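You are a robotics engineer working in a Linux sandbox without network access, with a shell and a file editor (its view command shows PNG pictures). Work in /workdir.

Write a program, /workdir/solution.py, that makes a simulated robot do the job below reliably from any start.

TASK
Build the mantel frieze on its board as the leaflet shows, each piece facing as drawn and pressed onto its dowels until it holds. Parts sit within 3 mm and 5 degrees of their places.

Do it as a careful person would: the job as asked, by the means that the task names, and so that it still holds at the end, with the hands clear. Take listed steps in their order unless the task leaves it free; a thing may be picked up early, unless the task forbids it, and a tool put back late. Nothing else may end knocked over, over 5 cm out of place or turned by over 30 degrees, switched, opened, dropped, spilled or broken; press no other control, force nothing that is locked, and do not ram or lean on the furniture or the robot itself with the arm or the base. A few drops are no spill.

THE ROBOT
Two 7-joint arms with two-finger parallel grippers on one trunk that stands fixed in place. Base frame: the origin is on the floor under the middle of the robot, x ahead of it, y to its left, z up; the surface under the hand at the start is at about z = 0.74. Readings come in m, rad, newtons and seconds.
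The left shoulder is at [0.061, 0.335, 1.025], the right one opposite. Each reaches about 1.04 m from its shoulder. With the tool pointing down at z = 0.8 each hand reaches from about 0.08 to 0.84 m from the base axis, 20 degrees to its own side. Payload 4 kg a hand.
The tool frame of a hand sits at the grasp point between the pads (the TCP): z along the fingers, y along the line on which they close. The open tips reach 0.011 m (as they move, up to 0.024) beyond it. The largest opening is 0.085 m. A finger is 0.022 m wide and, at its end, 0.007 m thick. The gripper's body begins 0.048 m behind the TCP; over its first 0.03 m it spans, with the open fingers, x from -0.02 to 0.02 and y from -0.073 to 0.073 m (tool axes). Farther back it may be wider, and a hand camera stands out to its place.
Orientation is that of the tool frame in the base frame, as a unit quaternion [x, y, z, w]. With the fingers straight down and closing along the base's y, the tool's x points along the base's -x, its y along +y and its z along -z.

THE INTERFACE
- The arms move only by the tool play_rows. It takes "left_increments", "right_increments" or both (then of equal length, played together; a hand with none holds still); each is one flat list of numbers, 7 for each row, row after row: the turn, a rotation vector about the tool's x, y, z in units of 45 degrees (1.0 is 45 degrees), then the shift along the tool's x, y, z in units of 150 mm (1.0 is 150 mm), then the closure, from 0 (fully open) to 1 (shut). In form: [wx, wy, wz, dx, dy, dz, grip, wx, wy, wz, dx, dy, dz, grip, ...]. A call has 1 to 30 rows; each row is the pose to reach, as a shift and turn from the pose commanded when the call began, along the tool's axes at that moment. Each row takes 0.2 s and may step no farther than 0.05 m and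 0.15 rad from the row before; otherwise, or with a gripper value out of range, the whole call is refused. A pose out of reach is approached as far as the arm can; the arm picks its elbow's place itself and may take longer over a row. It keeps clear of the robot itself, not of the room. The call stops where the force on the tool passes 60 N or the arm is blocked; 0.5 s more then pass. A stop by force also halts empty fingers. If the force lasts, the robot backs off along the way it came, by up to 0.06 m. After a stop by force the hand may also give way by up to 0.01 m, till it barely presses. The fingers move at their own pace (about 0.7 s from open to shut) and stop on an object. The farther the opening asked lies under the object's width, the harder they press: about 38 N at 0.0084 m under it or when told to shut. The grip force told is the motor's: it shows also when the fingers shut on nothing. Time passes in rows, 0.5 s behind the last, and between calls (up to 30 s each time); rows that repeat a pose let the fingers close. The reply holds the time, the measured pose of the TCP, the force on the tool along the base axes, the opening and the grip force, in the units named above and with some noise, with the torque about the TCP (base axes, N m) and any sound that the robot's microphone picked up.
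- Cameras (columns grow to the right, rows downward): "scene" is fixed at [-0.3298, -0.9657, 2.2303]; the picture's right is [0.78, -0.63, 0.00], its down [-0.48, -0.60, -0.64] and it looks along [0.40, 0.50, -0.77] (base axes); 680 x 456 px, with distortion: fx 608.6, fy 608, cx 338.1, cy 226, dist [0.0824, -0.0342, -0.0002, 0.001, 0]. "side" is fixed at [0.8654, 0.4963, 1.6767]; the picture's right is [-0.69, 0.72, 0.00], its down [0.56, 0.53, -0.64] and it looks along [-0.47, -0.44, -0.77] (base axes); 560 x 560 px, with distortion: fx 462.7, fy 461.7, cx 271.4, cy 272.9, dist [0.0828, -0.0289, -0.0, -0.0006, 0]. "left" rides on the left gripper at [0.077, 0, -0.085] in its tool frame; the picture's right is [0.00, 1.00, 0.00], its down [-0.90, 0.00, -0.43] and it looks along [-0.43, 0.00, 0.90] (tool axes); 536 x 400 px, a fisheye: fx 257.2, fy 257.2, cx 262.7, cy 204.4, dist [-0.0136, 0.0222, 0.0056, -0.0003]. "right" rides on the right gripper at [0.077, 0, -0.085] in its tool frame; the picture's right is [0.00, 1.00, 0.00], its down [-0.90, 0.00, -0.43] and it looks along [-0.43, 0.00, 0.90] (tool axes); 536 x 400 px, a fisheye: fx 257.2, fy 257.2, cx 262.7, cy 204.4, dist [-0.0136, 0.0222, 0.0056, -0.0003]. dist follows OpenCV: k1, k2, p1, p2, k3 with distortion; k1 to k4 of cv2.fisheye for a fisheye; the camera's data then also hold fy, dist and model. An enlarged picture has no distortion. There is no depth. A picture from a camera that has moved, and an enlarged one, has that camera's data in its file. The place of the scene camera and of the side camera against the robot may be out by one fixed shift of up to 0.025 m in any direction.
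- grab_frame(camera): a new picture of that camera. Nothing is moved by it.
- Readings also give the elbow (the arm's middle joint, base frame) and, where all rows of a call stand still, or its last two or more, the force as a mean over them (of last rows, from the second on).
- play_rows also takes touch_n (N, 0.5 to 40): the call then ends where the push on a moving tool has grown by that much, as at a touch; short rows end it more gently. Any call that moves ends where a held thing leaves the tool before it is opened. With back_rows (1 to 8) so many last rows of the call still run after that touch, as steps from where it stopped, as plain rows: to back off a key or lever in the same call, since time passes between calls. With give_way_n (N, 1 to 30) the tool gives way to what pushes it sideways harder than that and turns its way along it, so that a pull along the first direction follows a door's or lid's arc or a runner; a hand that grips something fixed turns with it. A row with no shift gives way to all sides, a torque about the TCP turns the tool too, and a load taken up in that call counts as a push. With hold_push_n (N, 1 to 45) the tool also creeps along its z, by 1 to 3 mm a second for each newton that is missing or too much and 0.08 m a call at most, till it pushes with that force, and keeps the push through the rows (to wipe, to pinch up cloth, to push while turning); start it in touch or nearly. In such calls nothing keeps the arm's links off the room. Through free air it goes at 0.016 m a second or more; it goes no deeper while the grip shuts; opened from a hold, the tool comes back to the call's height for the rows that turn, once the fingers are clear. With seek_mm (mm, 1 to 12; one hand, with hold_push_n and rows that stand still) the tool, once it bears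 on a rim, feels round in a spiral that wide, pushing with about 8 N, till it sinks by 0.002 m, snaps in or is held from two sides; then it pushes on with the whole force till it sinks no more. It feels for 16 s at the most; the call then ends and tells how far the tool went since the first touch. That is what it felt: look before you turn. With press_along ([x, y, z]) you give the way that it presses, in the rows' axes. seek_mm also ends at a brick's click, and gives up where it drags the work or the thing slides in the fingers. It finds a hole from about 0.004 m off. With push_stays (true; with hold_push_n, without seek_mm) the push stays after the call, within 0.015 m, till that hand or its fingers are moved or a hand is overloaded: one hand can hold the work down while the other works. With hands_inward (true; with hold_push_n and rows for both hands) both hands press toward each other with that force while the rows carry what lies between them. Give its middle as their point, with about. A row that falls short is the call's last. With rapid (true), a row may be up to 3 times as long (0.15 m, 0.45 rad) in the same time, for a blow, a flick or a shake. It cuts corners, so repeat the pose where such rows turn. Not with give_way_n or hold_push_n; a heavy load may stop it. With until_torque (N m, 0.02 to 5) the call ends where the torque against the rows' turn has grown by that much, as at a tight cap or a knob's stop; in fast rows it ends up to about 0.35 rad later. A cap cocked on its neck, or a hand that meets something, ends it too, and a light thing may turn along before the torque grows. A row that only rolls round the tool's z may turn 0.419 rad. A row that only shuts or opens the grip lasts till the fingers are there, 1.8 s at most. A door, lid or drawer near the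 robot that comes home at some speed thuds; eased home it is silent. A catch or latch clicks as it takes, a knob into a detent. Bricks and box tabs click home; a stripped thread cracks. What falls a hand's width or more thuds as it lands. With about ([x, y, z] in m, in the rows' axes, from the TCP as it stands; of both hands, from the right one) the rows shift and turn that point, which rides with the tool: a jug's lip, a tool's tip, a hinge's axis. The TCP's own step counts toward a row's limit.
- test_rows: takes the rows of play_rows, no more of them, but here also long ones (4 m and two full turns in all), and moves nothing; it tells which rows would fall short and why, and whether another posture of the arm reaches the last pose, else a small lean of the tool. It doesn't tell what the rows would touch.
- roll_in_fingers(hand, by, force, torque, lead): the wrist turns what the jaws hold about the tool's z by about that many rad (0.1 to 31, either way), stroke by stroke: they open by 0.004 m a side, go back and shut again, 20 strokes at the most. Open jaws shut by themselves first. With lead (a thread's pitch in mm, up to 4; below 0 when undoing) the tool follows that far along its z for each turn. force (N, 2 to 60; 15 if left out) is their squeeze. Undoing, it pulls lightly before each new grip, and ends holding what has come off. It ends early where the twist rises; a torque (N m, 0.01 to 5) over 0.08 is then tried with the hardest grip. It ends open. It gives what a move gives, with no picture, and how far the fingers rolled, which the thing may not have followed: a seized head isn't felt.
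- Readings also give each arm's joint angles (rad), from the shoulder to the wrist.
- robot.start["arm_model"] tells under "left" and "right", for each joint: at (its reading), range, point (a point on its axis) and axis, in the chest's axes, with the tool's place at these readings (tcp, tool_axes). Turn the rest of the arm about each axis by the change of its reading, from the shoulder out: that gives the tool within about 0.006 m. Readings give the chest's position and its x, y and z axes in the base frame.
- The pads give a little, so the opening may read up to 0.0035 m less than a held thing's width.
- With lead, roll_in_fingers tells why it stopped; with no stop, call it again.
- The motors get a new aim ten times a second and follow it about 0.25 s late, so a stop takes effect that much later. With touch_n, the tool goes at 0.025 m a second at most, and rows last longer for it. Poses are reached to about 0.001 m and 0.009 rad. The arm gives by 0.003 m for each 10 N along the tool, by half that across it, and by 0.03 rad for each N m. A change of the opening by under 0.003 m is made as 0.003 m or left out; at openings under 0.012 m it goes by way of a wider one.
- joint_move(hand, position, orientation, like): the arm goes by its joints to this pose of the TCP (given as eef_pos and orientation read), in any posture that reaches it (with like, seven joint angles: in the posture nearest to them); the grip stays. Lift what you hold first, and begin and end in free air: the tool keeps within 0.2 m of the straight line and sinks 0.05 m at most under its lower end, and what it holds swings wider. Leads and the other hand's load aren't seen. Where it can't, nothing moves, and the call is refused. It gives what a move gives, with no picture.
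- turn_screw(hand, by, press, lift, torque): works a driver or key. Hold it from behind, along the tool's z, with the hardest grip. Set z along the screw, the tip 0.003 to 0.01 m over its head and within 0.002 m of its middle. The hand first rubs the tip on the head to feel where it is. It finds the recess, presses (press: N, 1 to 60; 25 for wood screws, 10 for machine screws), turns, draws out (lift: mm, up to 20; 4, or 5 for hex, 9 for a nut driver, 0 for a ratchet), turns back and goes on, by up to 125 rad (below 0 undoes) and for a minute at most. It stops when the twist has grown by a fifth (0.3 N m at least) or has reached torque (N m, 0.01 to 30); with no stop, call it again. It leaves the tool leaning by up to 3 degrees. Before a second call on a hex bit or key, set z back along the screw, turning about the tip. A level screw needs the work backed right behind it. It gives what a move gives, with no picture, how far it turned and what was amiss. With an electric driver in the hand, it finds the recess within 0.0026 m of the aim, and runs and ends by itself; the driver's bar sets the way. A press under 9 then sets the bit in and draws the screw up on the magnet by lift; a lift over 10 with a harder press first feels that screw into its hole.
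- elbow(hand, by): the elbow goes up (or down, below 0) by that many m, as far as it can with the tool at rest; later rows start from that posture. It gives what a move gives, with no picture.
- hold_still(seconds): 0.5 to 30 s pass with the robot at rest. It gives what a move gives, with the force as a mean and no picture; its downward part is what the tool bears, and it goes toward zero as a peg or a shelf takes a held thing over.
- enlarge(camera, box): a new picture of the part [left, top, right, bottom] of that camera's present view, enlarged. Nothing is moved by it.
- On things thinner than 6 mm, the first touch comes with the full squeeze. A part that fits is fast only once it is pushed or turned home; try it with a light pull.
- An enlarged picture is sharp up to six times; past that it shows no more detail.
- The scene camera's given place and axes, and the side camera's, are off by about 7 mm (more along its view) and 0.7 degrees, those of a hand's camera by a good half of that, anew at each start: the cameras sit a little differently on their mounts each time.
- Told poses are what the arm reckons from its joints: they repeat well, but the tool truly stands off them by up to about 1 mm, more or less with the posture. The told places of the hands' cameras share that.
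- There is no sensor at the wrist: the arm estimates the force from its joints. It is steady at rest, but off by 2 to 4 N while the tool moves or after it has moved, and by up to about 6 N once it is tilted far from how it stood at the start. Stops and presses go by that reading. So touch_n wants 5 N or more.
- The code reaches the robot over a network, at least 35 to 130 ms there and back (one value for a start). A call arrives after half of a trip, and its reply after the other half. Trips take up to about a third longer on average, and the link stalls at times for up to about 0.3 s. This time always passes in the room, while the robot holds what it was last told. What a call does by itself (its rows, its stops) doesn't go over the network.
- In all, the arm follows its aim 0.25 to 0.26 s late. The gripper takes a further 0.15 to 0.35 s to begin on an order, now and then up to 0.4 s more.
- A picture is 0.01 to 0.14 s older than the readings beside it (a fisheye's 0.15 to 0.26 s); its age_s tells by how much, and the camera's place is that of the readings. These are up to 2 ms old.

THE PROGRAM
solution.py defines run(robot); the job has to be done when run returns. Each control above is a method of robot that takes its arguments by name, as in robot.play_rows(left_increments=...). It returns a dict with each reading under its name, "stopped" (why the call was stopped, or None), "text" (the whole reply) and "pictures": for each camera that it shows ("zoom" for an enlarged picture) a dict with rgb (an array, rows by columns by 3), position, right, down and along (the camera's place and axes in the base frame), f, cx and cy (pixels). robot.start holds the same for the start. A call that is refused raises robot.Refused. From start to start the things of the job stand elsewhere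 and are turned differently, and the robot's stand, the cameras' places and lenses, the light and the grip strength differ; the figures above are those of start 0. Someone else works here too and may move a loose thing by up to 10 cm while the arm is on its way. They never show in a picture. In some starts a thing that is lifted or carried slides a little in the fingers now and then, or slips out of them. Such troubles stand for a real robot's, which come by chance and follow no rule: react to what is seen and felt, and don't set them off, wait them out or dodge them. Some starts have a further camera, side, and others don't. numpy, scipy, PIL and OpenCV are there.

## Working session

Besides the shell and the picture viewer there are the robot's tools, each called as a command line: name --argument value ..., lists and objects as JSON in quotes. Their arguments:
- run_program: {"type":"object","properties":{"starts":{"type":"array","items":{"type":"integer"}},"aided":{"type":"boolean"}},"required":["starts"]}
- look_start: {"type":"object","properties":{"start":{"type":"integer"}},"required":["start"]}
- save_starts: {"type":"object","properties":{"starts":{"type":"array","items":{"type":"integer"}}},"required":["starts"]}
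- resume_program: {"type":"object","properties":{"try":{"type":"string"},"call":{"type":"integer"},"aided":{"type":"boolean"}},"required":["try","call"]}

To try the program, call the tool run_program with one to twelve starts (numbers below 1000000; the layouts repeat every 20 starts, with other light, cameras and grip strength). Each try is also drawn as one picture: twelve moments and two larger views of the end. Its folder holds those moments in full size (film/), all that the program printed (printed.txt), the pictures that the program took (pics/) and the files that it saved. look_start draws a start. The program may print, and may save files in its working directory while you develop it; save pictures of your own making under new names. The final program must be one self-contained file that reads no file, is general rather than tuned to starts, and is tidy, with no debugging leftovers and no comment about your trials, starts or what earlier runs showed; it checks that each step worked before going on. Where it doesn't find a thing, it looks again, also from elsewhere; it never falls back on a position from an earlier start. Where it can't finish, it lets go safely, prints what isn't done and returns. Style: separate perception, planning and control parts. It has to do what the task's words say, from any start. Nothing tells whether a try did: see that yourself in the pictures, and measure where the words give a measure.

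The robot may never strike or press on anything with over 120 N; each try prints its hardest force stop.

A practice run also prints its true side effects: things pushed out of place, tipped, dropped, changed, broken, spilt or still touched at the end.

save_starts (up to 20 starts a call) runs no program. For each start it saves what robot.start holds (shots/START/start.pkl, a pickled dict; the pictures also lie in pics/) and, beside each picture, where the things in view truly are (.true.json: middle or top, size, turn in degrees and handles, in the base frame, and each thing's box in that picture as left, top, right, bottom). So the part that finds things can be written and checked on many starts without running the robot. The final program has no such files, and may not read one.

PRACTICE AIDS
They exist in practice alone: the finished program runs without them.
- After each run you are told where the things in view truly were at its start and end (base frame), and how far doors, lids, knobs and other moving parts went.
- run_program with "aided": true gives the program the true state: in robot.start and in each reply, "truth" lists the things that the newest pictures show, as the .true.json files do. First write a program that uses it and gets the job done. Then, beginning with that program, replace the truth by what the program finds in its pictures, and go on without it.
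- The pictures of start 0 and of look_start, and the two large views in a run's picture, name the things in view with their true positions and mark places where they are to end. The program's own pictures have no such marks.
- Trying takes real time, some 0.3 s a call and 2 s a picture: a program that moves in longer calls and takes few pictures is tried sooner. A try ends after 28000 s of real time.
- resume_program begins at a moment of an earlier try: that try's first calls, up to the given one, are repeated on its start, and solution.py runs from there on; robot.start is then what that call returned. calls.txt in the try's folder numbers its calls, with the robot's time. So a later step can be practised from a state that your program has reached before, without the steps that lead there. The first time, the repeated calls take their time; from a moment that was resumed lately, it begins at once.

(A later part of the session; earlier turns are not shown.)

```bash
cd /workdir; cat src/00_head* src/10_geo* src/20_parts* src/25_scene*
```

```text
"""Builds the mantel frieze on its board.

The hand cameras survey the table and are calibrated on the board's dowels.  Then, in the
leaflet's order, each piece is identified from close by, picked up (by way of a new grip or the
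other hand if need be), sighted over its dowels, slid onto them and pressed until it snaps home.
After a setback the hands are emptied, the piece is looked for, and the work goes on.

Parts: geometry; the kit and the scene; perception; planning; control; the job.
"""

import itertools

import cv2
import numpy as np
from numpy.lib.stride_tricks import sliding_window_view
from scipy.optimize import least_squares
from scipy.spatial import ConvexHull
from scipy.spatial.transform import Rotation


# ======================================================================================
# Geometry: poses are 4 x 4 matrices, lengths are in metres
# ======================================================================================

MM = 0.001
DEG = np.pi / 180
EX, EY, EZ = np.eye(3)


def pose(rotation=np.eye(3), position=(0, 0, 0)):
    out = np.eye(4)
    out[:3, :3], out[:3, 3] = rotation, position
    return out


def shift(x=0.0, y=0.0, z=0.0):
    return pose(position=(x, y, z))


def turn(axis, angle):
    return pose(cv2.Rodrigues(np.asarray(axis, float) * angle)[0])


def inverse(a):
    return pose(a[:3, :3].T, -a[:3, :3].T @ a[:3, 3])


def apply(a, points):
    return np.asarray(points) @ a[:3, :3].T + a[:3, 3]


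def unit(v):
    return v / (np.linalg.norm(v, axis=-1, keepdims=True) + 1e-12)


def rotation_vector(a):
    return Rotation.from_matrix(a[:3, :3]).as_rotvec()


def from_twist(twist):
    """Pose from a shift (first three) and a rotation vector (last three)."""
    return pose(cv2.Rodrigues(np.asarray(twist[3:], float))[0], twist[:3])


def to_twist(a):
    return np.r_[a[:3, 3], rotation_vector(a)]


def heading(a):
    """Turn of a frame's x axis about the vertical."""
    return np.arctan2(a[1, 0], a[0, 0])


def wrap(angle):
    return (angle + np.pi) % (2 * np.pi) - np.pi


def turn_between(start, poses):
    return np.arccos(np.clip(((poses[..., :3, :3] * start[:3, :3]).sum((-1, -2)) - 1) / 2, -1, 1))


def tipped_onto(down):
    """The least turn that makes this direction point down."""
    down = unit(np.asarray(down, float))
    axis = np.cross(down, -EZ)
    return turn(unit(axis) if np.linalg.norm(axis) > 1e-6 else EY, np.arccos(-down[2]))


class Convex:
    """Convex solid given by its corner points."""

    def __init__(self, corners):
        hull = ConvexHull(corners)
        self.corners, planes = hull.points[hull.vertices], hull.equations
        self.planes = planes[np.unique(planes.round(5) + 0.0, axis=0, return_index=True)[1]]

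    def distance(self, points):
        """Lower bound of the distance to the solid, negative inside."""
        return (points @ self.planes[:, :3].T + self.planes[:, 3]).max(-1)

    def hides(self, eye, points, margin=0.0):
        """Which points cannot be seen from the eye; the solid is grown by the margin."""
        at_eye = self.planes[:, :3] @ eye + self.planes[:, 3] - margin
        rate = (points - eye) @ self.planes[:, :3].T
        rate[np.abs(rate) < 1e-12] = 1e-12
        crossing = -at_eye / rate
        enter = np.where(rate < 0, crossing, 0.0).max(1)
        leave = np.where(rate > 0, crossing, 1.0).min(1)
        return enter < leave


def box_corners(low, high):
    return np.array(list(itertools.product(*zip(low, high))), float)


class Boxes:
    """Oriented boxes, each given by a frame and its (low, high) corners in that frame."""

    def __init__(self, groups):
        frames = np.array([frame for frame, bounds in groups for _ in bounds])
        bounds = np.concatenate([np.reshape(bounds, (-1, 2, 3)) for _, bounds in groups])
        self.axes, self.halves = frames[:, :3, :3], (bounds[:, 1] - bounds[:, 0]) / 2
        self.middles = frames[:, :3, 3] + np.einsum("nij,nj->ni", self.axes, bounds.mean(1))

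    def lowest(self, frames):
        """Height of the lowest corner, with the boxes carried by each of these frames."""
        up = frames[:, 2, :3]
        depths = (np.abs(np.einsum("fi,nij->fnj", up, self.axes)) * self.halves).sum(2)
        return frames[:, 2, 3] + (up @ self.middles.T - depths).min(1)

    def gaps(self, frames, others, limit):
        """Clearance (up to the limit) from the other boxes, with these carried by each frame."""
        middles = np.einsum("fij,nj->fni", frames[:, :3, :3], self.middles) + frames[:, None, :3, 3]
        radii = np.linalg.norm(self.halves, axis=1) + limit
        out = np.full(len(frames), float(limit))
        for middle, axes, half in zip(others.middles, others.axes, others.halves):
            local = (middles - middle) @ axes
            f, n = np.nonzero(np.square(np.maximum(np.abs(local) - half, 0)).sum(2) < radii ** 2)
            own = np.swapaxes(axes.T @ frames[f, :3, :3] @ self.axes[n], 1, 2)
            crossed = np.cross(own[:, :, None], np.eye(3)).reshape(-1, 9, 3)
            lines = np.concatenate([np.broadcast_to(np.eye(3), own.shape), own, unit(crossed)], 1)
            apart = (np.abs(np.einsum("pli,pi->pl", lines, local[f, n])) - np.abs(lines) @ half
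                     - (np.abs(lines @ np.swapaxes(own, 1, 2)) * self.halves[n, None]).sum(2))
            apart[np.square(lines).sum(2) < 0.5] = -1
            np.minimum.at(out, f, apart.max(1))
        return out


class Shape:
    """Rigid body made of convex solids, with points sampled along the edges a camera can see."""

    SPACING = 1.2 * MM
    CREASE = 24 * DEG

    def __init__(self):
        self.solids = []
        self.corners = np.zeros((0, 3))
        self.edges = np.zeros((0, 13))      # point, direction, two face normals, is a crease

    def add_edge(self, a, b, normal1, normal2, crease=None, spacing=SPACING):
        count = max(1, int(round(np.linalg.norm(b - a) / spacing)))
        along = (np.arange(count)[:, None] + 0.5) / count
        if crease is None:
            crease = normal1 @ normal2 < np.cos(self.CREASE)
        rest = np.tile(np.r_[unit(b - a), normal1, normal2, crease], (count, 1))
        self.edges = np.vstack([self.edges, np.c_[a + along * (b - a), rest]])

    def add_loft(self, rings, caps=(True, True), solid=True, spacing=SPACING):
        """Surface through rings of points that run anticlockwise about the first-to-last axis."""
        rings = np.asarray(rings, float)
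        following = np.roll(rings, -1, 1)
        faces = unit(np.cross(following[:-1] - rings[1:], following[1:] - rings[:-1]))
        axis = unit(np.cross(rings[0], following[0]).sum(0))
        levels, count = rings.shape[:2]
        for k, i in itertools.product(range(levels), range(count)):
            if k < levels - 1:
                self.add_edge(rings[k, i], rings[k + 1, i], faces[k, i - 1], faces[k, i], None, spacing)
            if (k > 0 or caps[0]) and (k < levels - 1 or caps[1]):
                below = faces[k - 1, i] if k > 0 else -axis
                above = faces[k, i] if k < levels - 1 else axis
                self.add_edge(rings[k, i], following[k, i], below, above, None, spacing)
        self.corners = np.vstack([self.corners, *rings])
        if solid:
            self.solids.append(Convex(np.vstack(rings)))

    def thinned(self, point, radius, count):
        """A copy with only about so many edge points, all near a point that becomes its origin."""
        shape = Shape()
        shape.solids = [Convex(solid.corners - point) for solid in self.solids]
        edges = self.edges[np.linalg.norm(self.edges[:, :3] - point, axis=1) < radius]
        shape.edges = edges[::max(1, (edges[:, 12] > 0).sum() // count)] - np.r_[point, np.zeros(10)]
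        return shape

    def visible_edges(self, eye):
        """Edge points and directions seen from the eye (all in the shape's own frame)."""
        points = self.edges[:, :3]
        sight = eye - points
        front1 = (sight * self.edges[:, 6:9]).sum(1) > 0
        front2 = (sight * self.edges[:, 9:12]).sum(1) > 0
        edges = self.edges[(front1 != front2) | (front1 & (self.edges[:, 12] > 0))]
        for solid in self.solids:
            edges = edges[~solid.hides(eye, edges[:, :3], -0.1 * MM)]
        return edges[:, :3], edges[:, 3:6]


def circle(radius, count=24):
    angles = np.arange(count) * 2 * np.pi / count
    return radius * np.c_[np.cos(angles), np.sin(angles)]


def ring(outline, axis, level):
    """A plane outline (mm) as points in space, at the given level (mm) along axis 0, 1 or 2."""
    points = np.c_[np.full(len(outline), level), np.asarray(outline, float)]
    return np.roll(points, axis, 1) * MM


# ======================================================================================
# The kit and the leaflet (sizes in mm).  The board's frame lies in the middle of its face,
# x toward the cornice, y along the frieze, z up.  A piece's frame lies in its underside,
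# between its dowel holes, and is parallel to the board's when the piece is in its place.
# ======================================================================================

BOARD_HALF = np.array([89.0, 215.0])
BOARD_THICKNESS = 18.0
FENCE_WIDTH = 14.0          # the board lies loose between four fences
FENCE_LEVEL = -4.0
DOWEL_HEIGHT = 8.1
HOME_HEIGHT = 0.4           # of the underside of a piece that is pressed home
THICK_DOWEL, THIN_DOWEL = 3.8, 2.85
LEAFLET_WIDTH = 425.0
COLUMNS = (180.0, 60.0, -60.0, -180.0)


def rectangle(half_a, half_b, middle=0.0):
    return np.array([(-1, -1), (1, -1), (1, 1), (-1, 1)]) * (half_a, half_b) + (middle, 0)


def add_bevelled_bar(shape, half_x, height, bevel, middle=0.0):
    outline = rectangle(half_x, 24, middle)
    top = rectangle(half_x - bevel, 24 - bevel, middle)
    shape.add_loft([ring(outline, 2, 0), ring(outline, 2, height - bevel), ring(top, 2, height)])


def grooved_block_shape():
    shape, outline = Shape(), [(-24, 0), (24, 0)]
    for y in (16, 0, -16):
        ridge = [(y + 8, 10.5), (y + 4, 14), (y - 4, 14)]
        outline += ridge
        section = [(y - 8, 0), (y + 8, 0), *ridge, (y - 8, 10.5)]
        shape.solids.append(Convex(np.vstack([ring(section, 0, -35), ring(section, 0, 24)])))
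    outline.append((-24, 10.5))
    shape.add_loft([ring(outline, 0, -35), ring(outline, 0, 24)], caps=(True, False), solid=False)
    add_bevelled_bar(shape, 5.5, 17, 0.5, middle=29.5)
    x, y, z = shape.edges[:, :3].T / MM
    shape.edges = shape.edges[(np.abs(x - 24) > 0.01) | (z > 10.5)]     # the cap has no seam
    return shape


def rosette_shape():
    shape = Shape()
    section = [(21, 0), (21, 10.4), (19.5, 13), (17.5, 13), (15.5, 10), (12.5, 10), (10.8, 12.5),
               (9, 12.5), (7, 10.3), (5, 13.3)]
    rings = [ring(circle(radius, 32), 2, z) for radius, z in section]
    shape.add_loft(rings, solid=False)
    shape.solids.append(Convex(np.vstack([rings[0], ring(circle(21, 32), 2, 10)])))
    shoulder = np.abs(shape.edges[:, 2] - 10.4 * MM) < 0.01 * MM
    shape.edges[shoulder, 12] = 0       # rounded: it only shows in outline
    return shape


def toothed_strip_shape():
    shape = Shape()
    add_bevelled_bar(shape, 6.5, 16, 0.7)
    for y in np.arange(-20, 21, 8):
        shape.add_loft([ring(circle(3.55, 16) + (y, 11.5), 0, -16.5),
                        ring(circle(2.2, 16) + (y, 11.5), 0, -6.5)], caps=(True, False))
    return shape


def tall_block_shape():
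    shape = Shape()
    outline = [(-24, 0), (24, 0), (24, 31), (21, 34), (-21, 34), (-24, 31)]
    shape.add_loft([ring(outline, 0, -7), ring(outline, 0, 7)])
    return shape


def strip_shape(top):
    """A long strip, from the (x, z) points of its upper side in order of rising x."""
    shape, length = Shape(), BOARD_HALF[1]
    outline = [(0, top[0][0])] + [(z, x) for x, z in top] + [(0, top[-1][0])]
    shape.add_loft([ring(outline, 1, -length), ring(outline, 1, length)], solid=False)
    for (x0, z0), (x1, z1) in zip(top, top[1:]):
        if x1 > x0:
            section = [(0, x0), (0, x1), (z0, x0), (z1, x1)]
            shape.solids.append(Convex(np.vstack([ring(section, 1, -length), ring(section, 1, length)])))
    return shape


class Kind:
    """One kind of piece: its shape, its dowel holes, and the places it takes on the board."""

    def __init__(self, name, shape, boxes, downs, pinches, crown, holes, dowel, row, columns,
                 turns=1, away=0, is_dark=False):
        self.name, self.shape, self.dowel, self.is_dark = name, shape, dowel, is_dark
        self.pinches = pinches                          # axes to close the fingers on, with costs
        self.crown = np.array(crown) * MM               # where to press it home
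        self.boxes = np.array(boxes, float) * MM        # (low, high) corners; the first is gripped
        self.low, self.high = self.boxes[:, 0].min(0), self.boxes[:, 1].max(0)
        self.middle = (self.low + self.high) / 2
        self.hull = Convex(shape.corners)
        self.holes = np.array(holes, float)
        self.slots = [shift(row * MM, y * MM, HOME_HEIGHT * MM) for y in columns]
        self.symmetries = [turn(EZ, 2 * np.pi * k / turns) for k in range(turns)]
        self.away = away        # along x, the side that is clear of neighbours when it goes on
        self.is_long = self.high[1] > 0.1
        self.rests = [self.resting_on(down) for down in downs]      # upright comes first
        self.all_rests = [rest @ symmetry for rest in self.rests for symmetry in self.symmetries]
        for hole in self.holes:
            rim = ring(circle(dowel + 0.3, 16) + hole, 2, 0)
            for a, b in zip(rim, np.roll(rim, -1, 0)):
                shape.add_edge(a, b, -EZ, -EZ, True)

    def resting_on(self, down):
        """The piece's pose with this direction down and its middle over the origin of a level top."""
        tipped = tipped_onto(down)
        return shift(*-apply(tipped, self.middle)[:2], -apply(tipped, self.hull.corners)[:, 2].min()) @ tipped

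    def cover(self, place):
        """About the area of table that it covers in this pose."""
        return 0.8 * ConvexHull(apply(place, self.hull.corners)[:, :2]).volume

    def nearest_rest(self, place):
        return max(self.all_rests, key=lambda rest: rest[2, :3] @ place[2, :3])

    def settled(self, place, height):
        """The pose nearest to this one in which the piece rests on a level top at that height."""
        rest = self.nearest_rest(place)
        return shift(*apply(place, self.middle)[:2], height) @ turn(EZ, heading(place @ inverse(rest))) @ rest


QUARTER_ROUND = [(4 - 12 * np.cos(a), 14 + 12 * np.sin(a)) for a in np.arange(7) * 15 * DEG]
CORNICE_TOP = [(-15, 38), (-3, 38), (-3, 40), (0, 40), (2, 43), (9, 47), (11, 52), (15, 52)]

GROOVED = Kind("grooved block", grooved_block_shape(),
               boxes=[((-35, -24, 0), (35, 24, 11)), ((-35, -24, 0), (35, 24, 14)),
                      ((24, -24, 0), (35, 24, 17))],
               downs=[-EZ, (-0.05, 0, 1), EY, -EY], pinches={1: 0, 0: 0.3, 2: 1.5}, crown=(0, 0, 14),
               holes=[(-18, 0), (18, 0)], dowel=THICK_DOWEL, row=-7.7, columns=COLUMNS)
ROSETTE = Kind("rosette", rosette_shape(),
               boxes=[((-21, -7, 0), (21, 7, 10.5)), ((-19.5, -19.5, 0), (19.5, 19.5, 13.3))],
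               downs=[-EZ, EZ], pinches={0: 0, 2: 1.5}, crown=(0, 0, 13.3),
               holes=[(0, 0)], dowel=THICK_DOWEL, row=-7.7, columns=(120, 0, -120), turns=12,
               is_dark=True)
BAND = Kind("dark band", strip_shape([(-7, 21), (-6, 22), (6, 22), (7, 21)]),
            boxes=[((-7, -215, 0), (7, 215, 22))],
            downs=[-EZ, EX], pinches={0: 0, 2: 0.5}, crown=(0, 0, 22),
            holes=[(0, -120), (0, 120)], dowel=THIN_DOWEL, row=-50.3, columns=(0,), turns=2, away=-1,
            is_dark=True)
TOOTHED = Kind("toothed strip", toothed_strip_shape(),
               boxes=[((-6.5, -24, 0), (6.5, 24, 16)), ((-16.5, -24, 8), (0, 24, 15))],
               downs=[-EZ, EZ, EX, EY, -EY], pinches={1: 0, 0: 1.5, 2: 1}, crown=(0, 0, 16),
               holes=[(0, -14), (0, 14)], dowel=THIN_DOWEL, row=-64.4, columns=COLUMNS, away=-1)
MOULDING = Kind("rounded moulding", strip_shape(QUARTER_ROUND + [(8, 26)]),
                boxes=[((-8, -215, 0), (8, 215, 17.5)), ((-6.5, -215, 0), (8, 215, 22)),
                       ((-3, -215, 0), (8, 215, 26))],
                downs=[-EZ, EX, -EX], pinches={0: 0, 2: 1.5}, crown=(4.5, 0, 26),
                holes=[(0, -150), (0, 150)], dowel=THIN_DOWEL, row=36.0, columns=(0,), away=1)
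TALL = Kind("tall block", tall_block_shape(),
            boxes=[((-7, -24, 0), (7, 24, 31)), ((-7, -22, 0), (7, 22, 34))],
            downs=[-EZ, EX, EZ, EY], pinches={1: 0, 0: 0.3, 2: 0.3}, crown=(0, 0, 34),
            holes=[(0, -14), (0, 14)], dowel=THIN_DOWEL, row=51.6, columns=COLUMNS, turns=2, away=1)
CORNICE = Kind("cornice", strip_shape(CORNICE_TOP),
               boxes=[((-15, -215, 0), (15, 215, 38)), ((-3, -215, 0), (15, 215, 46)),
                      ((8, -215, 0), (15, 215, 52))],
               downs=[-EZ, EX, -EX], pinches={0: 0, 2: 3}, crown=(13, 0, 52),
               holes=[(0, -120), (0, 120)], dowel=THICK_DOWEL, row=74.2, columns=(0,), away=1)

LEAFLET_ORDER = (GROOVED, ROSETTE, BAND, TOOTHED, MOULDING, TALL, CORNICE)
SMALL_KINDS = tuple(kind for kind in LEAFLET_ORDER if not kind.is_long)
LONG_KINDS = tuple(kind for kind in LEAFLET_ORDER if kind.is_long)
DOWELS = np.array([(*(slot[:2, 3] / MM + hole), kind.dowel)
                   for kind in LEAFLET_ORDER for slot in kind.slots for hole in kind.holes])


def board_outline():
    shape, corners = Shape(), ring(rectangle(*BOARD_HALF), 2, 0)
    for a, b in zip(corners, np.roll(corners, -1, 0)):
        shape.add_edge(a, b, EZ, unit(np.cross(b - a, EZ)), spacing=2.5 * MM)
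    return shape


BOARD_OUTLINE = board_outline()
BOARD_BOX = np.array([(*-BOARD_HALF, -BOARD_THICKNESS), (*BOARD_HALF, 0)]) * MM
FENCE_BOXES = [BOARD_BOX + np.array([(-x, -y, 0), (x, y, FENCE_LEVEL)]) * MM
               for x, y in np.eye(2) * FENCE_WIDTH]


# The robot's trunk in the base frame, and the hand in its tool frame.

TRUNK_BOX = np.array([(-0.2, -0.42, 0.0), (0.13, 0.42, 1.6)])
MAX_OPENING = 0.0853


def finger_reach(opening):
    """How far the fingertips stand beyond the TCP: they swing on links as they close."""
    return np.sqrt(0.0575 ** 2 - (opening / 2 - 0.0055) ** 2) - 0.033


def hand_boxes(opening, slack=0.0):
    """(low, high) corners of boxes round the hand; the slack is room for the fingers to open by."""
    inner, outer, tip = opening / 2, (opening + slack) / 2, finger_reach(opening)
    fingers = [((-half_width, near, tip - back), (half_width, far, tip - front))
               for thickness, front, back, half_width in ((0.0072, 0, 0.007, 0.011),
                                                          (0.0145, 0.007, 0.038, 0.011),
                                                          (0.0400, 0.038, 0.073, 0.019))
               for near, far in ((inner, outer + thickness), (-outer - thickness, -inner))]
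    return np.array(fingers + [((-0.020, -0.073, -0.110), (0.020, 0.073, -0.048)),      # links
                               ((-0.040, -0.042, -0.250), (0.040, 0.042, -0.105)),      # body
                               ((-0.057, -0.018, -0.130), (-0.035, 0.018, -0.087)),     # plug
                               ((0.040, -0.015, -0.130), (0.100, 0.015, -0.090)),       # camera
                               ((0.035, -0.049, -0.182), (0.088, 0.049, -0.146)),       # bracket
                               ((-0.052, -0.052, -0.360), (0.052, 0.052, -0.250))])     # wrist


# ======================================================================================
# The scene: what is believed to be where
# ======================================================================================

class Piece:
    """One piece of the kit; its score tells how well the pictures bore it out."""

    def __init__(self, kind, place, score=0.0):
        self.kind, self.pose, self.score = kind, place, score
        self.slot = None        # its place on the board, once it sits there
        self.holds = False      # pressed home
        self.inspected = False  # identified from close by
        self.askew = False      # it has fallen, and does not rest flat on the table

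    @property
    def middle(self):
        return apply(self.pose, self.kind.middle)

    def distance_to(self, point):
        return self.kind.hull.distance(apply(inverse(self.pose), point))

    def outline_points(self):
        return apply(self.pose, self.kind.shape.edges[::25, :3])

    def blockers(self, margin=0.5 * MM):
        return [(self.pose, self.kind.hull, margin)]


class Scene:
    """The table, the board, the leaflet's stand and the pieces, in the base frame."""

    def __init__(self):
        self.table_height = 0.74
        self.table_outline = None
        self.board = None
        self.stand = []         # (frame, box) round the leaflet's stand, if it was seen
        self.pieces = []
        self.blocked = []       # (frame, boxes) where a load has met something unknown
        self.is_stale = False   # something has moved, and it is not known where to

    @property
    def loose(self):
        return [piece for piece in self.pieces if piece.slot is None]

    @property
    def placed(self):
        return [piece for piece in self.pieces if piece.slot is not None]

    def free_slots(self, kind):
        return [slot for slot in kind.slots if not any(piece.slot is slot for piece in self.pieces)]

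    def surplus(self, kind):
        return sum(piece.kind is kind for piece in self.pieces) - len(kind.slots)

    def forget(self, pieces):
        self.pieces = [piece for piece in self.pieces if piece not in pieces]

    def set_board(self, board):
        self.board = board
        for piece in self.placed:
            piece.pose = board @ piece.slot

    def inside_table(self, points):
        """How far these points lie inside the table's edge."""
        corners = self.table_outline
        sides = unit(np.roll(corners, -1, 0) - corners)
        inward = np.c_[-sides[:, 1], sides[:, 0]]
        return (np.asarray(points)[..., :2] @ inward.T - (corners * inward).sum(1)).min(-1)

    def obstacles(self, without=None, further=()):
        """Boxes round everything that stands on the table."""
        groups = [(np.eye(4), [TRUNK_BOX]), *self.stand, *self.blocked, *further]
        if self.board is not None:
            dowels = [((x - r, y - r, 0), (x + r, y + r, DOWEL_HEIGHT)) for x, y, r in DOWELS]
            groups.append((self.board, [BOARD_BOX, *FENCE_BOXES, *np.array(dowels) * MM]))
        groups += [(piece.pose, piece.kind.boxes) for piece in self.pieces if piece is not without]
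        return Boxes(groups)

    def stand_blockers(self):
        return [(frame, Convex(box_corners(*box)), 2 * MM) for frame, boxes in self.stand for box in boxes]

    def fixed_blockers(self):
        board = [(self.board, Convex(box_corners(*box)), 2 * MM) for box in (BOARD_BOX, *FENCE_BOXES)]
        return board + self.stand_blockers() + self.blockers(self.placed, 2 * MM)

    @staticmethod
    def blockers(pieces, margin=0.5 * MM):
        return [blocker for piece in pieces for blocker in piece.blockers(margin)]

    def near(self, piece, distance):
        """The other pieces that come within about this distance of it."""
        return [other for other in self.pieces if other is not piece
                and min(piece.distance_to(other.middle), other.distance_to(piece.middle)) < distance]
```

```bash
cd /workdir; cat src/30_fit* src/38_pieces* 
```

```text
# ======================================================================================
# Perception, part 1: pictures, and fitting a shape's edges to them
# ======================================================================================

def told_camera_pose(picture):
    axes = np.column_stack([picture["right"], picture["down"], picture["along"]])
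    return pose(Rotation.from_matrix(axes).as_matrix(), picture["position"])


class View:
    """An enlarged (pinhole) picture, with the camera's pose and the solids that may block it."""

    def __init__(self, picture, camera=None, blockers=()):
        self.rgb = picture["rgb"]
        self.f = float(picture["f"])
        self.centre = np.array([picture["cx"], picture["cy"]], float)
        self.size = np.array(self.rgb.shape[1::-1])
        self.camera = told_camera_pose(picture) if camera is None else camera
        self.blockers = list(blockers)      # (pose, Convex, margin)
        self.smooth = cv2.GaussianBlur(self.rgb.astype(np.float32), (0, 0), 0.8)
        self.warmth = np.log((self.smooth[..., 0] + 8) / (self.smooth[..., 2] + 8))

    @property
    def eye(self):
        return self.camera[:3, 3]

    def project(self, points):
        local = apply(inverse(self.camera), points)
        return self.f * local[..., :2] / np.maximum(local[..., 2:], 1e-4) + self.centre

    def shows(self, points, border=3, blockers=()):
        pixels = self.project(points)
        seen = ((pixels > border) & (pixels < self.size - 1 - border)).all(1)
        for place, solid, margin in itertools.chain(self.blockers, blockers):
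            back = inverse(place)
            seen[seen] = ~solid.hides(apply(back, self.eye), apply(back, points[seen]), margin)
        return seen

    def sample(self, pixels, image=None):
        pixels = pixels.astype(np.float32)
        return cv2.remap(self.smooth if image is None else image, pixels[..., 0], pixels[..., 1],
                         cv2.INTER_LINEAR, borderMode=cv2.BORDER_REPLICATE)


class EdgeMatches:
    """For each visible edge point of a shape, the nearest clear edge in one picture."""

    def __init__(self, view, shape, place, reach, blockers=(), limit=700):
        self.view = view
        points, directions = shape.visible_edges(apply(inverse(place), view.eye))
        seen = np.flatnonzero(view.shows(apply(place, points), reach + 3, blockers))
        self.length = len(seen) * Shape.SPACING
        if len(seen) > limit:
            seen = seen[np.linspace(0, len(seen) - 1, limit).astype(int)]
        self.points = points[seen]
        pixels = view.project(apply(place, self.points))
        along = view.project(apply(place, self.points + directions[seen] * 0.1 * MM)) - pixels
        along = unit(along)
        self.normals = np.c_[-along[:, 1], along[:, 0]]
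        self.offsets, self.weights = np.zeros((2, len(seen)))
        if len(seen):
            self._search(pixels, along, reach)
        self.targets = (pixels * self.normals).sum(1) + self.offsets

    def _search(self, pixels, along, reach):
        steps = np.arange(-reach - 2, reach + 3.0)
        lines = pixels[:, None] + steps[:, None] * self.normals[:, None]
        profile = sum(self.view.sample(lines + k * along[:, None]) for k in (-2, 0, 2)) / 3
        slope = np.linalg.norm(profile[:, 2:] - profile[:, :-2], axis=2)
        contrast = slope / (np.linalg.norm(profile[:, 1:-1], axis=2) + 60)
        before, here, after = slope[:, :-2], slope[:, 1:-1], slope[:, 2:]
        strength = np.minimum(contrast[:, 1:-1], 0.2) * ((here >= before) & (here > after))
        nearness = np.exp(-0.5 * (steps[2:-2] / (0.6 * reach)) ** 2)
        best = (np.sqrt(strength) * nearness * (strength > 0.02)).argmax(1)
        at = np.arange(len(best)), best
        bend = np.minimum(before[at] - 2 * here[at] + after[at], -1e-6)
        self.offsets = steps[2:-2][best] + np.clip(0.5 * (before[at] - after[at]) / bend, -0.5, 0.5)
        self.weights = np.clip((strength[at] - 0.02) / 0.06, 0, 1)

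    def linearise(self, place):
        """Pixel errors, and their derivatives by a twist in the shape's own frame."""
        relative = inverse(self.view.camera) @ place
        local = apply(relative, self.points)
        flat = local[:, :2] / local[:, 2:]
        errors = ((self.view.f * flat + self.view.centre) * self.normals).sum(1) - self.targets
        slope = np.c_[self.normals, -(self.normals * flat).sum(1)] * self.view.f / local[:, 2:]
        slope = slope @ relative[:3, :3]
        return errors, np.c_[slope, np.cross(self.points, slope)]


class Fit:
    """Pose fitted to pictures from a first guess.

    match(pose, reach) gives the matches for one round. The spread holds the standard
    deviations of the guess, as a twist in the frame 'about' (its own frame by default)."""

    PIXEL_NOISE = 1.5

    def __init__(self, match, guess, spread, reaches, about=None):
        self.pose = guess.copy()
        frame = np.eye(4) if about is None else inverse(about) @ guess
        lever = np.cross(frame[:3, 3], frame[:3, :3].T).T
        adjoint = np.block([[frame[:3, :3], lever], [np.zeros((3, 3)), frame[:3, :3]]])
        scaled = adjoint / np.asarray(spread, float)[:, None]
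        prior = scaled.T @ scaled
        for reach in reaches:
            self.matches = match(self.pose, reach)
            weights = np.concatenate([m.weights for m in self.matches])
            for scale in (0.6 * reach, 0.35 * reach, 0.25 * reach):
                errors, slopes = map(np.concatenate,
                                     zip(*[m.linearise(self.pose) for m in self.matches]))
                trust = weights / (1 + (errors / scale) ** 2) ** 2 / self.PIXEL_NOISE ** 2
                self.information = slopes.T @ (slopes * trust[:, None])
                pull = slopes.T @ (trust * errors) + prior @ to_twist(inverse(guess) @ self.pose)
                self.pose = self.pose @ from_twist(-np.linalg.solve(self.information + prior, pull))
        self.covariance = np.linalg.inv(self.information + prior)
        self.agreement = np.minimum(weights, 1) * np.exp(-0.5 * errors ** 2)
        self.support = self.agreement.sum() / max(len(errors), 1)

    @property
    def evidence(self):
        """Length of the edges that were found, less a share of all that should have shown."""
        return (self.support - 0.18) * np.mean([m.length for m in self.matches])


def fit_shape(views, shape, guess, spread, reaches=(14, 8, 5, 3, 3), about=None, blockers=(), limit=700):
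    def match(place, reach):
        return [EdgeMatches(view, shape, place, reach, blockers, limit) for view in views]
    return Fit(match, guess, spread, reaches, about)


# ======================================================================================
# Perception, part 4: loose pieces
# ======================================================================================

class WoodMap:
    """Where pictures show wood on the table: +1 in all of them, -1 not in one of them, 0 unseen."""

    CELL = 1.5 * MM

    def __init__(self, views, scene, low, high):
        self.views, self.scene = views, scene
        self.grid = Grid(low, high, self.CELL, scene.table_height + 3 * MM)
        on_table = scene.inside_table(self.grid.points) > 0.008
        blockers = scene.fixed_blockers()
        self.framed = np.any([self.grid.seen(view) for view in views], 0)
        self.seen = np.array([self.grid.seen(view, blockers) & on_table for view in views])
        wood = np.array([self.grid.lay(view, view.warmth) > 0.36 for view in views])
        self.field = np.where((self.seen & ~wood).any(0), -1, self.seen.any(0)).astype(np.float32)
        self.field[(self.field > 0) & ~grown(grown(self.field > 0, -1), 1)] = 0

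    def views_of(self, point):
        column, row = np.clip(np.round((point[:2] - self.grid.low) / self.CELL).astype(int), 0,
                              np.subtract(self.grid.shape[::-1], 1))
        views = [view for view, seen in zip(self.views, self.seen) if seen[row, column]] or self.views
        return sorted(views, key=lambda view: np.linalg.norm(view.eye[:2] - point[:2]))

    def outline(self, kind, place, views, origin=None, shape=None):
        """The cells that the piece covers in all of these views."""
        origin = self.grid.low if origin is None else origin
        solids = [kind.hull] if kind is not TOOTHED else kind.shape.solids
        common = np.ones(shape or self.grid.shape, bool)
        for view in views:
            mask = np.zeros(common.shape, np.uint8)
            for solid in solids:
                rays = apply(place, solid.corners) - view.eye
                points = view.eye + rays * (self.grid.height - view.eye[2]) / rays[:, 2:]
                fill(mask, (points[:, :2] - origin) / self.CELL)
            common &= mask > 0
        return common

    def compare(self, piece):
        """How much of the piece's outline is in view, how much of that is wood, and of its rim."""
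        inside = self.outline(piece.kind, piece.pose, self.views_of(piece.middle))
        rim = grown(inside, 4) & ~grown(inside, 1)
        whole = piece.kind.cover(piece.pose) / self.CELL ** 2
        seen = (self.field[inside] != 0).sum()
        return (seen / max(inside.sum(), whole), (self.field[inside] > 0).sum() / max(seen, 1),
                (self.field[rim] > 0).sum() / max(rim.sum(), 1))

    def lacks(self, piece):
        """Whether the pictures show bare table where the core of this piece should be."""
        core = grown(self.outline(piece.kind, piece.pose, self.views_of(piece.middle)), -2)
        seen = self.field[core & (self.field != 0)]
        return len(seen) * self.CELL ** 2 > 0.12 * piece.kind.cover(piece.pose) and np.mean(seen > 0) < 0.7

    def _cover(self, piece):
        return grown(self.outline(piece.kind, piece.pose, self.views_of(piece.middle)), 2)

    def explain(self, piece):
        self.field[self._cover(piece) & (self.field > 0)] = 0

    def is_convincing(self, piece):
        """A small piece that the pictures cut off might be the end of a strip."""
        if piece is None or piece.score < 0.02:
            return False
        return self.compare(piece)[0] > 0.6 if piece.kind.is_long else (
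            self.compare(piece)[0] > 0.3 and self.framed[self._cover(piece)].mean() > 0.95)

    def guesses(self, blob):
        """Kinds and poses whose outlines suit this patch of wood, with their merits."""
        cells = np.argwhere(blob)[:, ::-1]
        middle = cells.mean(0).round().astype(int)
        spread, axes = np.linalg.eigh(np.cov(cells.T))
        length, direction = np.sqrt(12 * spread[1]) * self.CELL, np.arctan2(*axes[::-1, 1])
        centre = np.r_[self.grid.position(middle), self.scene.table_height]
        views = self.views_of(centre)[:3]
        green = self.grid.lay(views[0], views[0].smooth[..., 1])
        around = grown(blob, 10) & (self.field < 0)
        is_dark = around.any() and np.percentile(green[blob], 70) < 0.95 * np.median(green[around])
        found = []
        for kind in LONG_KINDS if length > 0.16 else SMALL_KINDS:
            half = int((np.linalg.norm(kind.high - kind.low) / 2 + 0.025) / self.CELL)
            slack = np.minimum((cells.max(0) - cells.min(0)) // 2 + 2, 60 if kind.is_long else 30)
            size, origin = 2 * (half + slack) + 1, centre[:2] - half * self.CELL
            patch = cv2.getRectSubPix(np.pad(self.field, 1), tuple(map(int, size)), tuple(middle + 1.0))
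            yaws = (direction - np.pi / 2 + np.add.outer([0, np.pi], np.arange(-3, 4) * 0.6 * DEG).ravel()
                    if kind.is_long else [0.0] if kind is ROSETTE else np.arange(0, 360, 12) * DEG)
            for rest in kind.rests:
                scored = []
                for yaw in yaws:
                    place = shift(*centre) @ turn(EZ, yaw) @ rest
                    inside = self.outline(kind, place, views, origin, (2 * half + 1,) * 2)
                    pattern = (1.6 * inside - 0.6 * grown(inside, 3)).astype(np.float32)
                    _, merit, _, at = cv2.minMaxLoc(cv2.matchTemplate(patch, pattern, cv2.TM_CCORR))
                    scored.append((merit, yaw, shift(*(at - slack) * self.CELL) @ place))
                while scored:
                    merit, yaw, place = max(scored, key=lambda entry: entry[0])
                    found.append((merit * (1 if kind.is_dark == is_dark else 0.7), kind, place))
                    scored = [entry for entry in scored if abs(wrap(entry[1] - yaw)) > 50 * DEG]
        return sorted(found, key=lambda entry: -entry[0]), views

    def identify(self, blob, blockers):
        """The piece that explains a patch of wood best, or None."""
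        guesses, views = self.guesses(blob)
        best = None
        for merit, kind, place in guesses[:16]:
            if merit < 0.6 * guesses[0][0]:
                break
            fit = fit_on_table(views, kind, place, blockers)
            piece = Piece(kind, kind.settled(fit.pose, self.scene.table_height))
            _, wood, rim = self.compare(piece)
            piece.score = fit.evidence * (wood * (1 - rim) * merit / guesses[0][0]) ** 2
            if best is None or piece.score > best.score:
                best = piece
        return best

    def pieces(self):
        """Every piece that the map shows, apart from those already explained."""
        found = []
        while True:
            blob = largest_patch(self.field > 0)
            if blob.sum() * self.CELL ** 2 < 350 * MM ** 2:
                return found
            piece = self.identify(blob, [b for other in found for b in other.blockers()])
            left = (self.field > 0).sum()
            if self.is_convincing(piece):
                found.append(piece)
                self.explain(piece)
            if left - (self.field > 0).sum() < 30:
                self.field[blob] = 0


def match_end_face(view, kind, place, slides):
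    """The share of a strip's nearer end face whose outline shows as an edge, at best among these
    slides; and the pose where it does."""
    end = np.sign(apply(inverse(place), view.eye)[1]) * kind.high[1]
    edges = kind.shape.edges[np.abs(kind.shape.edges[:, 1] - end) < 0.01 * MM]
    points = apply(place, edges[:, :3])
    along = unit(view.project(apply(place, edges[:, :3] + edges[:, 3:6] * MM)) - view.project(points))
    across = along[:, ::-1] * (-1, 1) * 0.4 * MM * view.f / np.linalg.norm(points[0] - view.eye)
    pixels = view.project(points + slides[:, None])
    one, other = view.sample(pixels + across), view.sample(pixels - across)
    contrast = np.linalg.norm(one - other, axis=2) / (np.linalg.norm(one + other, axis=2) / 2 + 60)
    shares = np.minimum(contrast / 0.07, 1).mean(1)
    return shares.max(), shift(*slides[shares.argmax()]) @ place


def read_profile(piece, end_view, views, height):
    """Tell from its end face which strip this is, how it lies and which way it faces.
    Returns the share of that face's outline that the picture bears out."""
    lengthwise = np.arctan2(piece.pose[1, 1], piece.pose[0, 1])
    lying = shift(*piece.middle[:2], height) @ turn(EZ, lengthwise - np.pi / 2)
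    slides = Grid((-6 * MM, -12 * MM), (6 * MM, 12 * MM), 0.4 * MM, 0).points.reshape(-1, 3) @ lying[:3, :3].T
    readings = [(*match_end_face(end_view, kind, lying @ turn(EZ, yaw) @ rest, slides), kind)
                for kind in LONG_KINDS for yaw in (0, np.pi) for rest in kind.rests]
    share, place, piece.kind = max(readings, key=lambda reading: reading[0])
    piece.pose = piece.kind.settled(fit_on_table(views, piece.kind, place).pose, height)
    return share


def fit_on_table(views, kind, guess, blockers=(), error=4 * MM):
    """Fit a piece that rests on the table."""
    middle = apply(guess, kind.middle)
    scale = min(np.linalg.norm(view.eye - middle) / view.f for view in views)
    reach = int(np.clip(1.3 * error / scale, 4, 26))
    spread = [error, error, 0.7 * MM, 0.004, 0.004, error / kind.high[1]]
    reaches = [r for r in (reach, 2 * reach // 3, reach // 3) if r > 3] + [3, 3]
    return fit_shape(views, kind.shape, guess, spread, reaches, shift(*middle), blockers, 500)
```

```bash
cd /workdir; cat src/39_fallen* src/39z_track*
```

```text
# ======================================================================================
# Perception, part 5: a piece that has fallen, and may lie on anything at any angle
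# ======================================================================================

FOUND = 0.4         # share of a shape's edges that a picture has to bear out
LEANING = 4 * MM    # a piece may lean on what seems to be this near


class EdgeMap:
    """The edges of one picture that the known scene does not explain, laid onto a level plane."""

    CELL = 1.5 * MM
    DIRECTIONS = 8
    CHANCE = 0.2        # what a wrong guess scores

    def __init__(self, view, scene, centre, radius):
        self.view = view
        self.grid, fine = (Grid(centre[:2] - radius, centre[:2] + radius, cell, centre[2])
                           for cell in (self.CELL, self.CELL / 3))
        colours = fine.lay(view, view.smooth)
        dy, dx = np.gradient(colours, axis=(0, 1))
        contrast = 2 * np.sqrt((dx ** 2 + dy ** 2).sum(2)) / (np.linalg.norm(colours, axis=2) + 60)
        along = 0.5 * np.arctan2(2 * (dx * dy).sum(2), (dx ** 2 - dy ** 2).sum(2)) + np.pi / 2
        wood = grown(fine.lay(view, view.warmth) > 0.36, 2)
        unclear = self._known(scene, fine.shape) | ~fine.seen(view, scene.stand_blockers())
        fresh = wood & ~np.take_along_axis(unclear, self._layer(along)[None], 0)[0]
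        strength, layers = (np.clip((contrast - 0.03) / 0.07, 0, 1) * fresh).astype(np.float32), []
        self.edges = strength[::3, ::3]
        for angle, mask in zip(np.arange(self.DIRECTIONS) * np.pi / self.DIRECTIONS, unclear):
            layer = np.where(mask, self.CHANCE, strength * np.cos(along - angle) ** 8).astype(np.float32)
            layer = cv2.GaussianBlur(cv2.dilate(layer, np.ones((4, 4), np.uint8)), (0, 0), 1.5)
            layers.append(layer[::3, ::3] - self.CHANCE)
        self.layers = np.array(layers)

    def _known(self, scene, size):
        """For each direction, the fine cells near such an edge of the board, a dowel or a known piece."""
        known = np.zeros((self.DIRECTIONS, *size), np.uint8)
        bodies = ([(piece.kind.shape, piece.pose) for piece in scene.pieces]
                  + [(BOARD_OUTLINE, scene.board @ shift(z=level)) for level in (0, FENCE_LEVEL * MM)])
        for shape, place in bodies:
            cells, angles = self._trace(shape, place)
            column, row = np.clip((3 * cells).round().astype(int), 0, min(size) - 1).T
            for error in (-9 * DEG, 9 * DEG):
                known[self._layer(angles + error), row, column] = 1
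        dowels = np.zeros(size, np.uint8)
        for x, y, radius in DOWELS:
            rings = [ring(circle(radius, 8) + (x, y), 2, z) for z in (0, DOWEL_HEIGHT)]
            points = apply(scene.board, np.vstack(rings))
            if self.view.shows(points, 0, scene.blockers(scene.placed)).any():
                fill(dowels, 3 * self._cells(points))
        return np.array([grown(layer | dowels, 4) for layer in known])

    def _cells(self, points):
        rays = points - self.view.eye
        level = self.view.eye + rays * (self.grid.height - self.view.eye[2]) / rays[..., 2:]
        return (level[..., :2] - self.grid.low) / self.CELL

    def _layer(self, angles):
        return np.round(angles / np.pi * self.DIRECTIONS).astype(int) % self.DIRECTIONS

    def _trace(self, shape, place):
        """The cells that the shape's visible edges fall on, and their directions there."""
        points, directions = shape.visible_edges(apply(inverse(place), self.view.eye))
        cells = self._cells(apply(place, points))
        run = self._cells(apply(place, points + directions * MM)) - cells
        return cells, np.arctan2(run[:, 1], run[:, 0])

    def scores(self, shape, place, heights, slack):
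        """How well the edges suit the shape, raised by each height and moved by up to slack cells."""
        cells, angles = self._trace(shape, place)
        raised = place[:3, 3] + np.outer(heights, EZ)
        parallax = np.round(self._cells(raised) - self._cells(place[:3, 3])).astype(int)
        reach = slack + np.abs(parallax).max()
        column, row = np.clip(cells.round().astype(int) - reach, 0, len(self.edges) - 2 * reach - 1).T
        windows = sliding_window_view(self.layers, (2 * reach + 1,) * 2, (1, 2))
        total = windows[self._layer(angles), row, column].sum(0)
        column, row = (parallax + reach - slack).T
        return sliding_window_view(total, (2 * slack + 1,) * 2)[row, column] / np.sqrt(len(cells) + 1)


def tumbled_attitudes(kind, outward):
    """Every way that a piece may lie, in groups that differ only a little in yaw."""
    if kind.is_long:
        downs = [-turn(EY, roll * DEG)[:3, 2] for roll in range(-130, 131, 10)]
        ways = (90, -90)[:3 - len(kind.symmetries)]
        groups = np.arctan2(outward[1], outward[0]) + np.add.outer(ways, np.arange(-36, 37, 3)) * DEG
    else:
        steps = np.arange(200)
        z, angles = 1 - (2 * steps + 1) / 200, steps * np.pi * (3 - np.sqrt(5)) % (2 * np.pi)
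        downs = np.c_[np.sqrt(1 - z ** 2) * np.cos(angles), np.sqrt(1 - z ** 2) * np.sin(angles), z]
        downs = [*downs[angles < 2 * np.pi / len(kind.symmetries)], -EZ, EZ]
        groups = np.arange(0, 360, 12).reshape(-1, 2) * DEG
    return [[turn(EZ, yaw) @ tipped_onto(down) for yaw in yaws] for down in downs for yaws in groups]


def gap_round(scene, piece):
    """The least distance, up to a centimetre, from the piece to the other things on the table."""
    body = Boxes([(np.eye(4), piece.kind.boxes)])
    return body.gaps(piece.pose[None], scene.obstacles(without=piece), 0.01)[0]


def off_rest(scene, piece):
    """How far the piece's corners are from where they would be if it lay flat on the table."""
    corners, flat = piece.kind.hull.corners, piece.kind.settled(piece.pose, scene.table_height)
    return np.abs(apply(flat, corners) - apply(piece.pose, corners)).max()


def is_possible(scene, piece):
    """Whether the piece lies flat or leans on something, and keeps out of all other things."""
    points = np.vstack([piece.outline_points(), piece.middle])
    solids = [(other.pose, solid) for other in scene.near(piece, 0.08) for solid in other.kind.shape.solids]
    solids += [(scene.board, Convex(box_corners(*box))) for box in (BOARD_BOX, *FENCE_BOXES)]
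    intrusion = -min(solid.distance(apply(inverse(place), points)).min() for place, solid in solids)
    return (points[:, 2].min() > scene.table_height - 3 * MM and intrusion < 2.5 * MM
            and (off_rest(scene, piece) < 5 * MM or gap_round(scene, piece) < LEANING))


def fit_freely(scene, views, piece, error, about):
    """Fit a piece that need not lie level; its turns are taken about the given point."""
    scale = min(np.linalg.norm(view.eye - about) / view.f for view in views)
    reach = int(np.clip(1.3 * error / scale, 4, 26))
    return fit_shape(views, piece.kind.shape, piece.pose, [error] * 3 + [error / 0.025] * 3,
                     [r for r in (reach, reach, 2 * reach // 3, reach // 3) if r > 3] + [3, 3], shift(*about),
                     scene.blockers(scene.near(piece, 0.08)), 400)


def likely_poses(maps, kind, centre, outward, slack):
    """Poses that suit the edges near the centre, the best first, each with the point that was laid there:
    the middle of a small piece, or the outer end of a strip."""
    heights, guesses = maps[0].grid.height - centre[2] + np.arange(-20, 41, 4) * MM, []
    points = {end: kind.middle + kind.is_long * 0.19 * end * EY for end in (1, -1)}
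    shapes = {end: kind.shape.thinned(point, 0.07, 260) for end, point in points.items()}
    for group in tumbled_attitudes(kind, outward):
        end = 1 if group[0][:3, 1] @ outward > 0 else -1
        totals = np.array([sum(each.scores(shapes[end], shift(*centre) @ attitude, heights, slack)
                               for each in maps) for attitude in group])
        best, level, row, column = np.unravel_index(totals.argmax(), totals.shape)
        point = centre + ((column - slack) * EdgeMap.CELL, (row - slack) * EdgeMap.CELL, heights[level])
        guesses.append((totals.max(), shift(*point) @ group[best] @ shift(*-points[end]), point))
    return [guess[1:] for guess in sorted(guesses, key=lambda guess: -guess[0])]


def strip_merit(views, kind, fit):
    """How well the pictures bear out the fit of a strip, above all at its end face."""
    slides = np.array(list(itertools.product(np.arange(-3, 4) * 0.5 * MM, repeat=3)))
    return np.mean([match_end_face(view, kind, fit.pose, slides)[0] for view in views]) + 0.3 * fit.support


def search_window(scene, maps, kind, centre, outward):
    """The best fit of a piece of this kind near the centre, or None."""
    slacks, count, spacing = ((50, 18), 30, 5 * DEG) if kind.is_long else ((22, 10), 25, 20 * DEG)
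    for slack in slacks:
        guesses = likely_poses(maps, kind, centre, outward, slack)
        centre = np.median([point for _, point in guesses[:7]], 0)
    views, fits = [each.view for each in maps], []
    for _ in range(min(count, len(guesses))):
        place, point = guesses[0]
        guesses = [guess for guess in guesses if turn_between(place, guess[0]) > spacing] or guesses
        fit = fit_freely(scene, views, Piece(kind, place), 4 * MM, point)
        piece = Piece(kind, fit.pose)
        if off_rest(scene, piece) < 12 * MM:
            flat = fit_on_table(views, kind, kind.settled(fit.pose, scene.table_height),
                                scene.blockers(scene.near(piece, 0.08)), 2 * MM)
            fit = flat if flat.support > 0.93 * fit.support else fit
        if is_possible(scene, Piece(kind, fit.pose)):
            fits.append(fit)
    return max(fits, key=lambda fit: strip_merit(views, kind, fit) if kind.is_long else fit.evidence,
               default=None)


def find_fallen(scene, views, kind, point, outward=EY):
    """A piece of this kind, in any pose near the point (for a strip: its outer end), or None."""
    centre = np.r_[point[:2], scene.table_height + 0.025]
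    maps = [EdgeMap(view, scene, centre, 0.24) for view in views]
    places = maps[0].grid.points
    distance = np.linalg.norm(places - centre, axis=2)
    busy = cv2.GaussianBlur(sum(each.edges for each in maps), (0, 0), 10) * (distance < 0.14)
    for _ in range(1 if kind.is_long else 3):
        spot = centre if kind.is_long else places.reshape(-1, 3)[busy.argmax()]
        fit = search_window(scene, maps, kind, spot, outward)
        if fit and fit.support > FOUND + 0.15 and fit.evidence > 0.2 * kind.is_long:
            return Piece(kind, fit.pose, fit.evidence)
        busy[np.linalg.norm(places - spot, axis=2) < 0.04] = 0
    return None


# ======================================================================================
# Perception, part 6: keeping the scene up to date
# ======================================================================================

def refresh(scene, views, low, high, doubted=()):
    """Drop the loose pieces that are gone from this part of the table, add and return new ones."""
    wood = WoodMap(views, scene, low, high)
    scene.forget(doubted)
    gone = [piece for piece in scene.loose if wood.lacks(piece)]
    scene.forget(gone)
    for piece in scene.loose:
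        wood.explain(piece)
    found = wood.pieces()
    scene.pieces += found
    scene.is_stale |= any(scene.surplus(piece.kind) < 0 for piece in gone)
    return found


def search(scene, views, kind, point, radius, outward):
    """Look in these views for a piece of this kind that the scene lacks; add and return it."""
    if not kind.is_long:
        found = refresh(scene, views, point[:2] - radius, point[:2] + radius)
        doubtful = [piece for piece in found if piece.kind is not kind or gap_round(scene, piece) < 8 * MM]
        if len(doubtful) < len(found):
            return None
        scene.forget(doubtful)
    piece = find_fallen(scene, views, kind, point, outward)
    if piece:
        piece.askew = gap_round(scene, piece) < LEANING and off_rest(scene, piece) > 2 * MM
        piece.pose = piece.pose if piece.askew else kind.settled(piece.pose, scene.table_height)
        piece.inspected = piece.askew
        scene.pieces.append(piece)
    if not kind.is_long:
        refresh(scene, views, point[:2] - radius, point[:2] + radius)
    return piece


def track(scene, view, piece):
    """Refine the pose of a loose piece from close by; False if it is no longer there."""
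    if piece.askew:
        fit, is_wood = fit_freely(scene, [view], piece, 1.5 * MM, piece.middle), True
    else:
        blockers = scene.blockers(scene.near(piece, 0.08))
        fit = max((fit_on_table([view], piece.kind, shift(*offset) @ piece.pose, blockers, 3 * MM)
                   for offset in ((0, 0), *circle(2.2 * MM, 6))), key=lambda fit: fit.support)
        wood = WoodMap([view], scene, piece.middle[:2] - 0.1, piece.middle[:2] + 0.1)
        is_wood = wood.compare(Piece(piece.kind, fit.pose))[1] > 0.85
    if fit.support < FOUND or not is_wood:
        return False
    piece.pose = fit.pose
    return True


def fit_board_near(scene, view, guess, focus, spread, reaches):
    """Fit the board to one view, by its dowels, its edges and the pieces on it."""
    about = [piece for piece in scene.pieces if view.shows(piece.outline_points(), -40, ()).any()]
    fixed = [piece for piece in about if piece.slot is not None]

    def match(place, reach):
        for piece in fixed:
            piece.pose = place @ piece.slot
        blockers = scene.blockers(about, 1.0 * MM)
        found = [DowelMatches(view, place, 0.35 * reach, blockers),
                 EdgeMatches(view, BOARD_OUTLINE, place, reach, blockers)]
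        for piece in fixed:
            others = scene.blockers([other for other in about if other is not piece])
            found.append(EdgeMatches(view, piece.kind.shape, piece.pose, reach, others, 250))
            found[-1].points = apply(piece.slot, found[-1].points)
        return found

    fit = Fit(match, guess, spread, reaches, shift(*focus))
    scene.set_board(scene.board)
    return fit


def board_in_view(scene, view, guess, focus):
    """The pose of the board, which lies on the table, as this view has it round the focus."""
    spread = [1.2 * MM, 1.2 * MM, 0.4 * MM, 0.0015, 0.0015, 0.003]
    return fit_board_near(scene, view, guess, focus, spread, (7, 4, 3)).pose


def board_rise(scene, view, lying, focus, suspected):
    """How far the board, which is loose between its fences, has been lifted at the focus."""
    spread = [1.2 * MM, 1.2 * MM, 2.5 * MM, 0.015, 0.008, 0.003]
    fit = max((fit_board_near(scene, view, shift(z=height) @ lying, focus, spread, (9, 5, 3))
               for height in (0, suspected)), key=lambda fit: fit.agreement.sum())
    return (apply(fit.pose @ inverse(lying), focus) - focus)[2]


def locate_held(scene, views, piece, tool, may_have_slid):
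    """Fit a piece that lies flush between the pads, if need be from several first guesses."""
    def about_pads(axis, angle):
        return shift(z=0.012) @ turn(axis, angle) @ shift(z=-0.012)

    held, is_long = inverse(tool) @ piece.pose, piece.kind.is_long
    pinched = held[:3, np.abs(held[1, :3]).argmax()]
    held = about_pads(EX, -np.arctan(pinched[2] / pinched[1])) @ held
    slides = [np.eye(4)]
    if may_have_slid:
        slides += [shift(x * MM, 0, z * MM) for x, z in ((0, 4), (0, 8), (0, 12), (0, 16), (0, 20), (0, -4),
                                                         (4, 0), (-4, 0), (4, 4), (-4, 4), (8, 0), (-8, 0))]
        slides += [about_pads(EY, angle * DEG * (0.15 if is_long else 1)) for angle in (8, -8, 16, -16)]
    spread = [3 * MM, 0.8 * MM, 3 * MM, *((0.002, 0.02) if is_long else (0.01, 0.06)), 0.015]
    blockers = scene.blockers(scene.near(piece, 0.08))
    fits = [fit_shape(views, piece.kind.shape, guess, spread, (10, 6, 4, 3), tool, blockers, 500)
            for guess in tool @ np.array(slides) @ held]
    return max(fits, key=lambda fit: fit.support + 0.03 * (fit is fits[0]))
```

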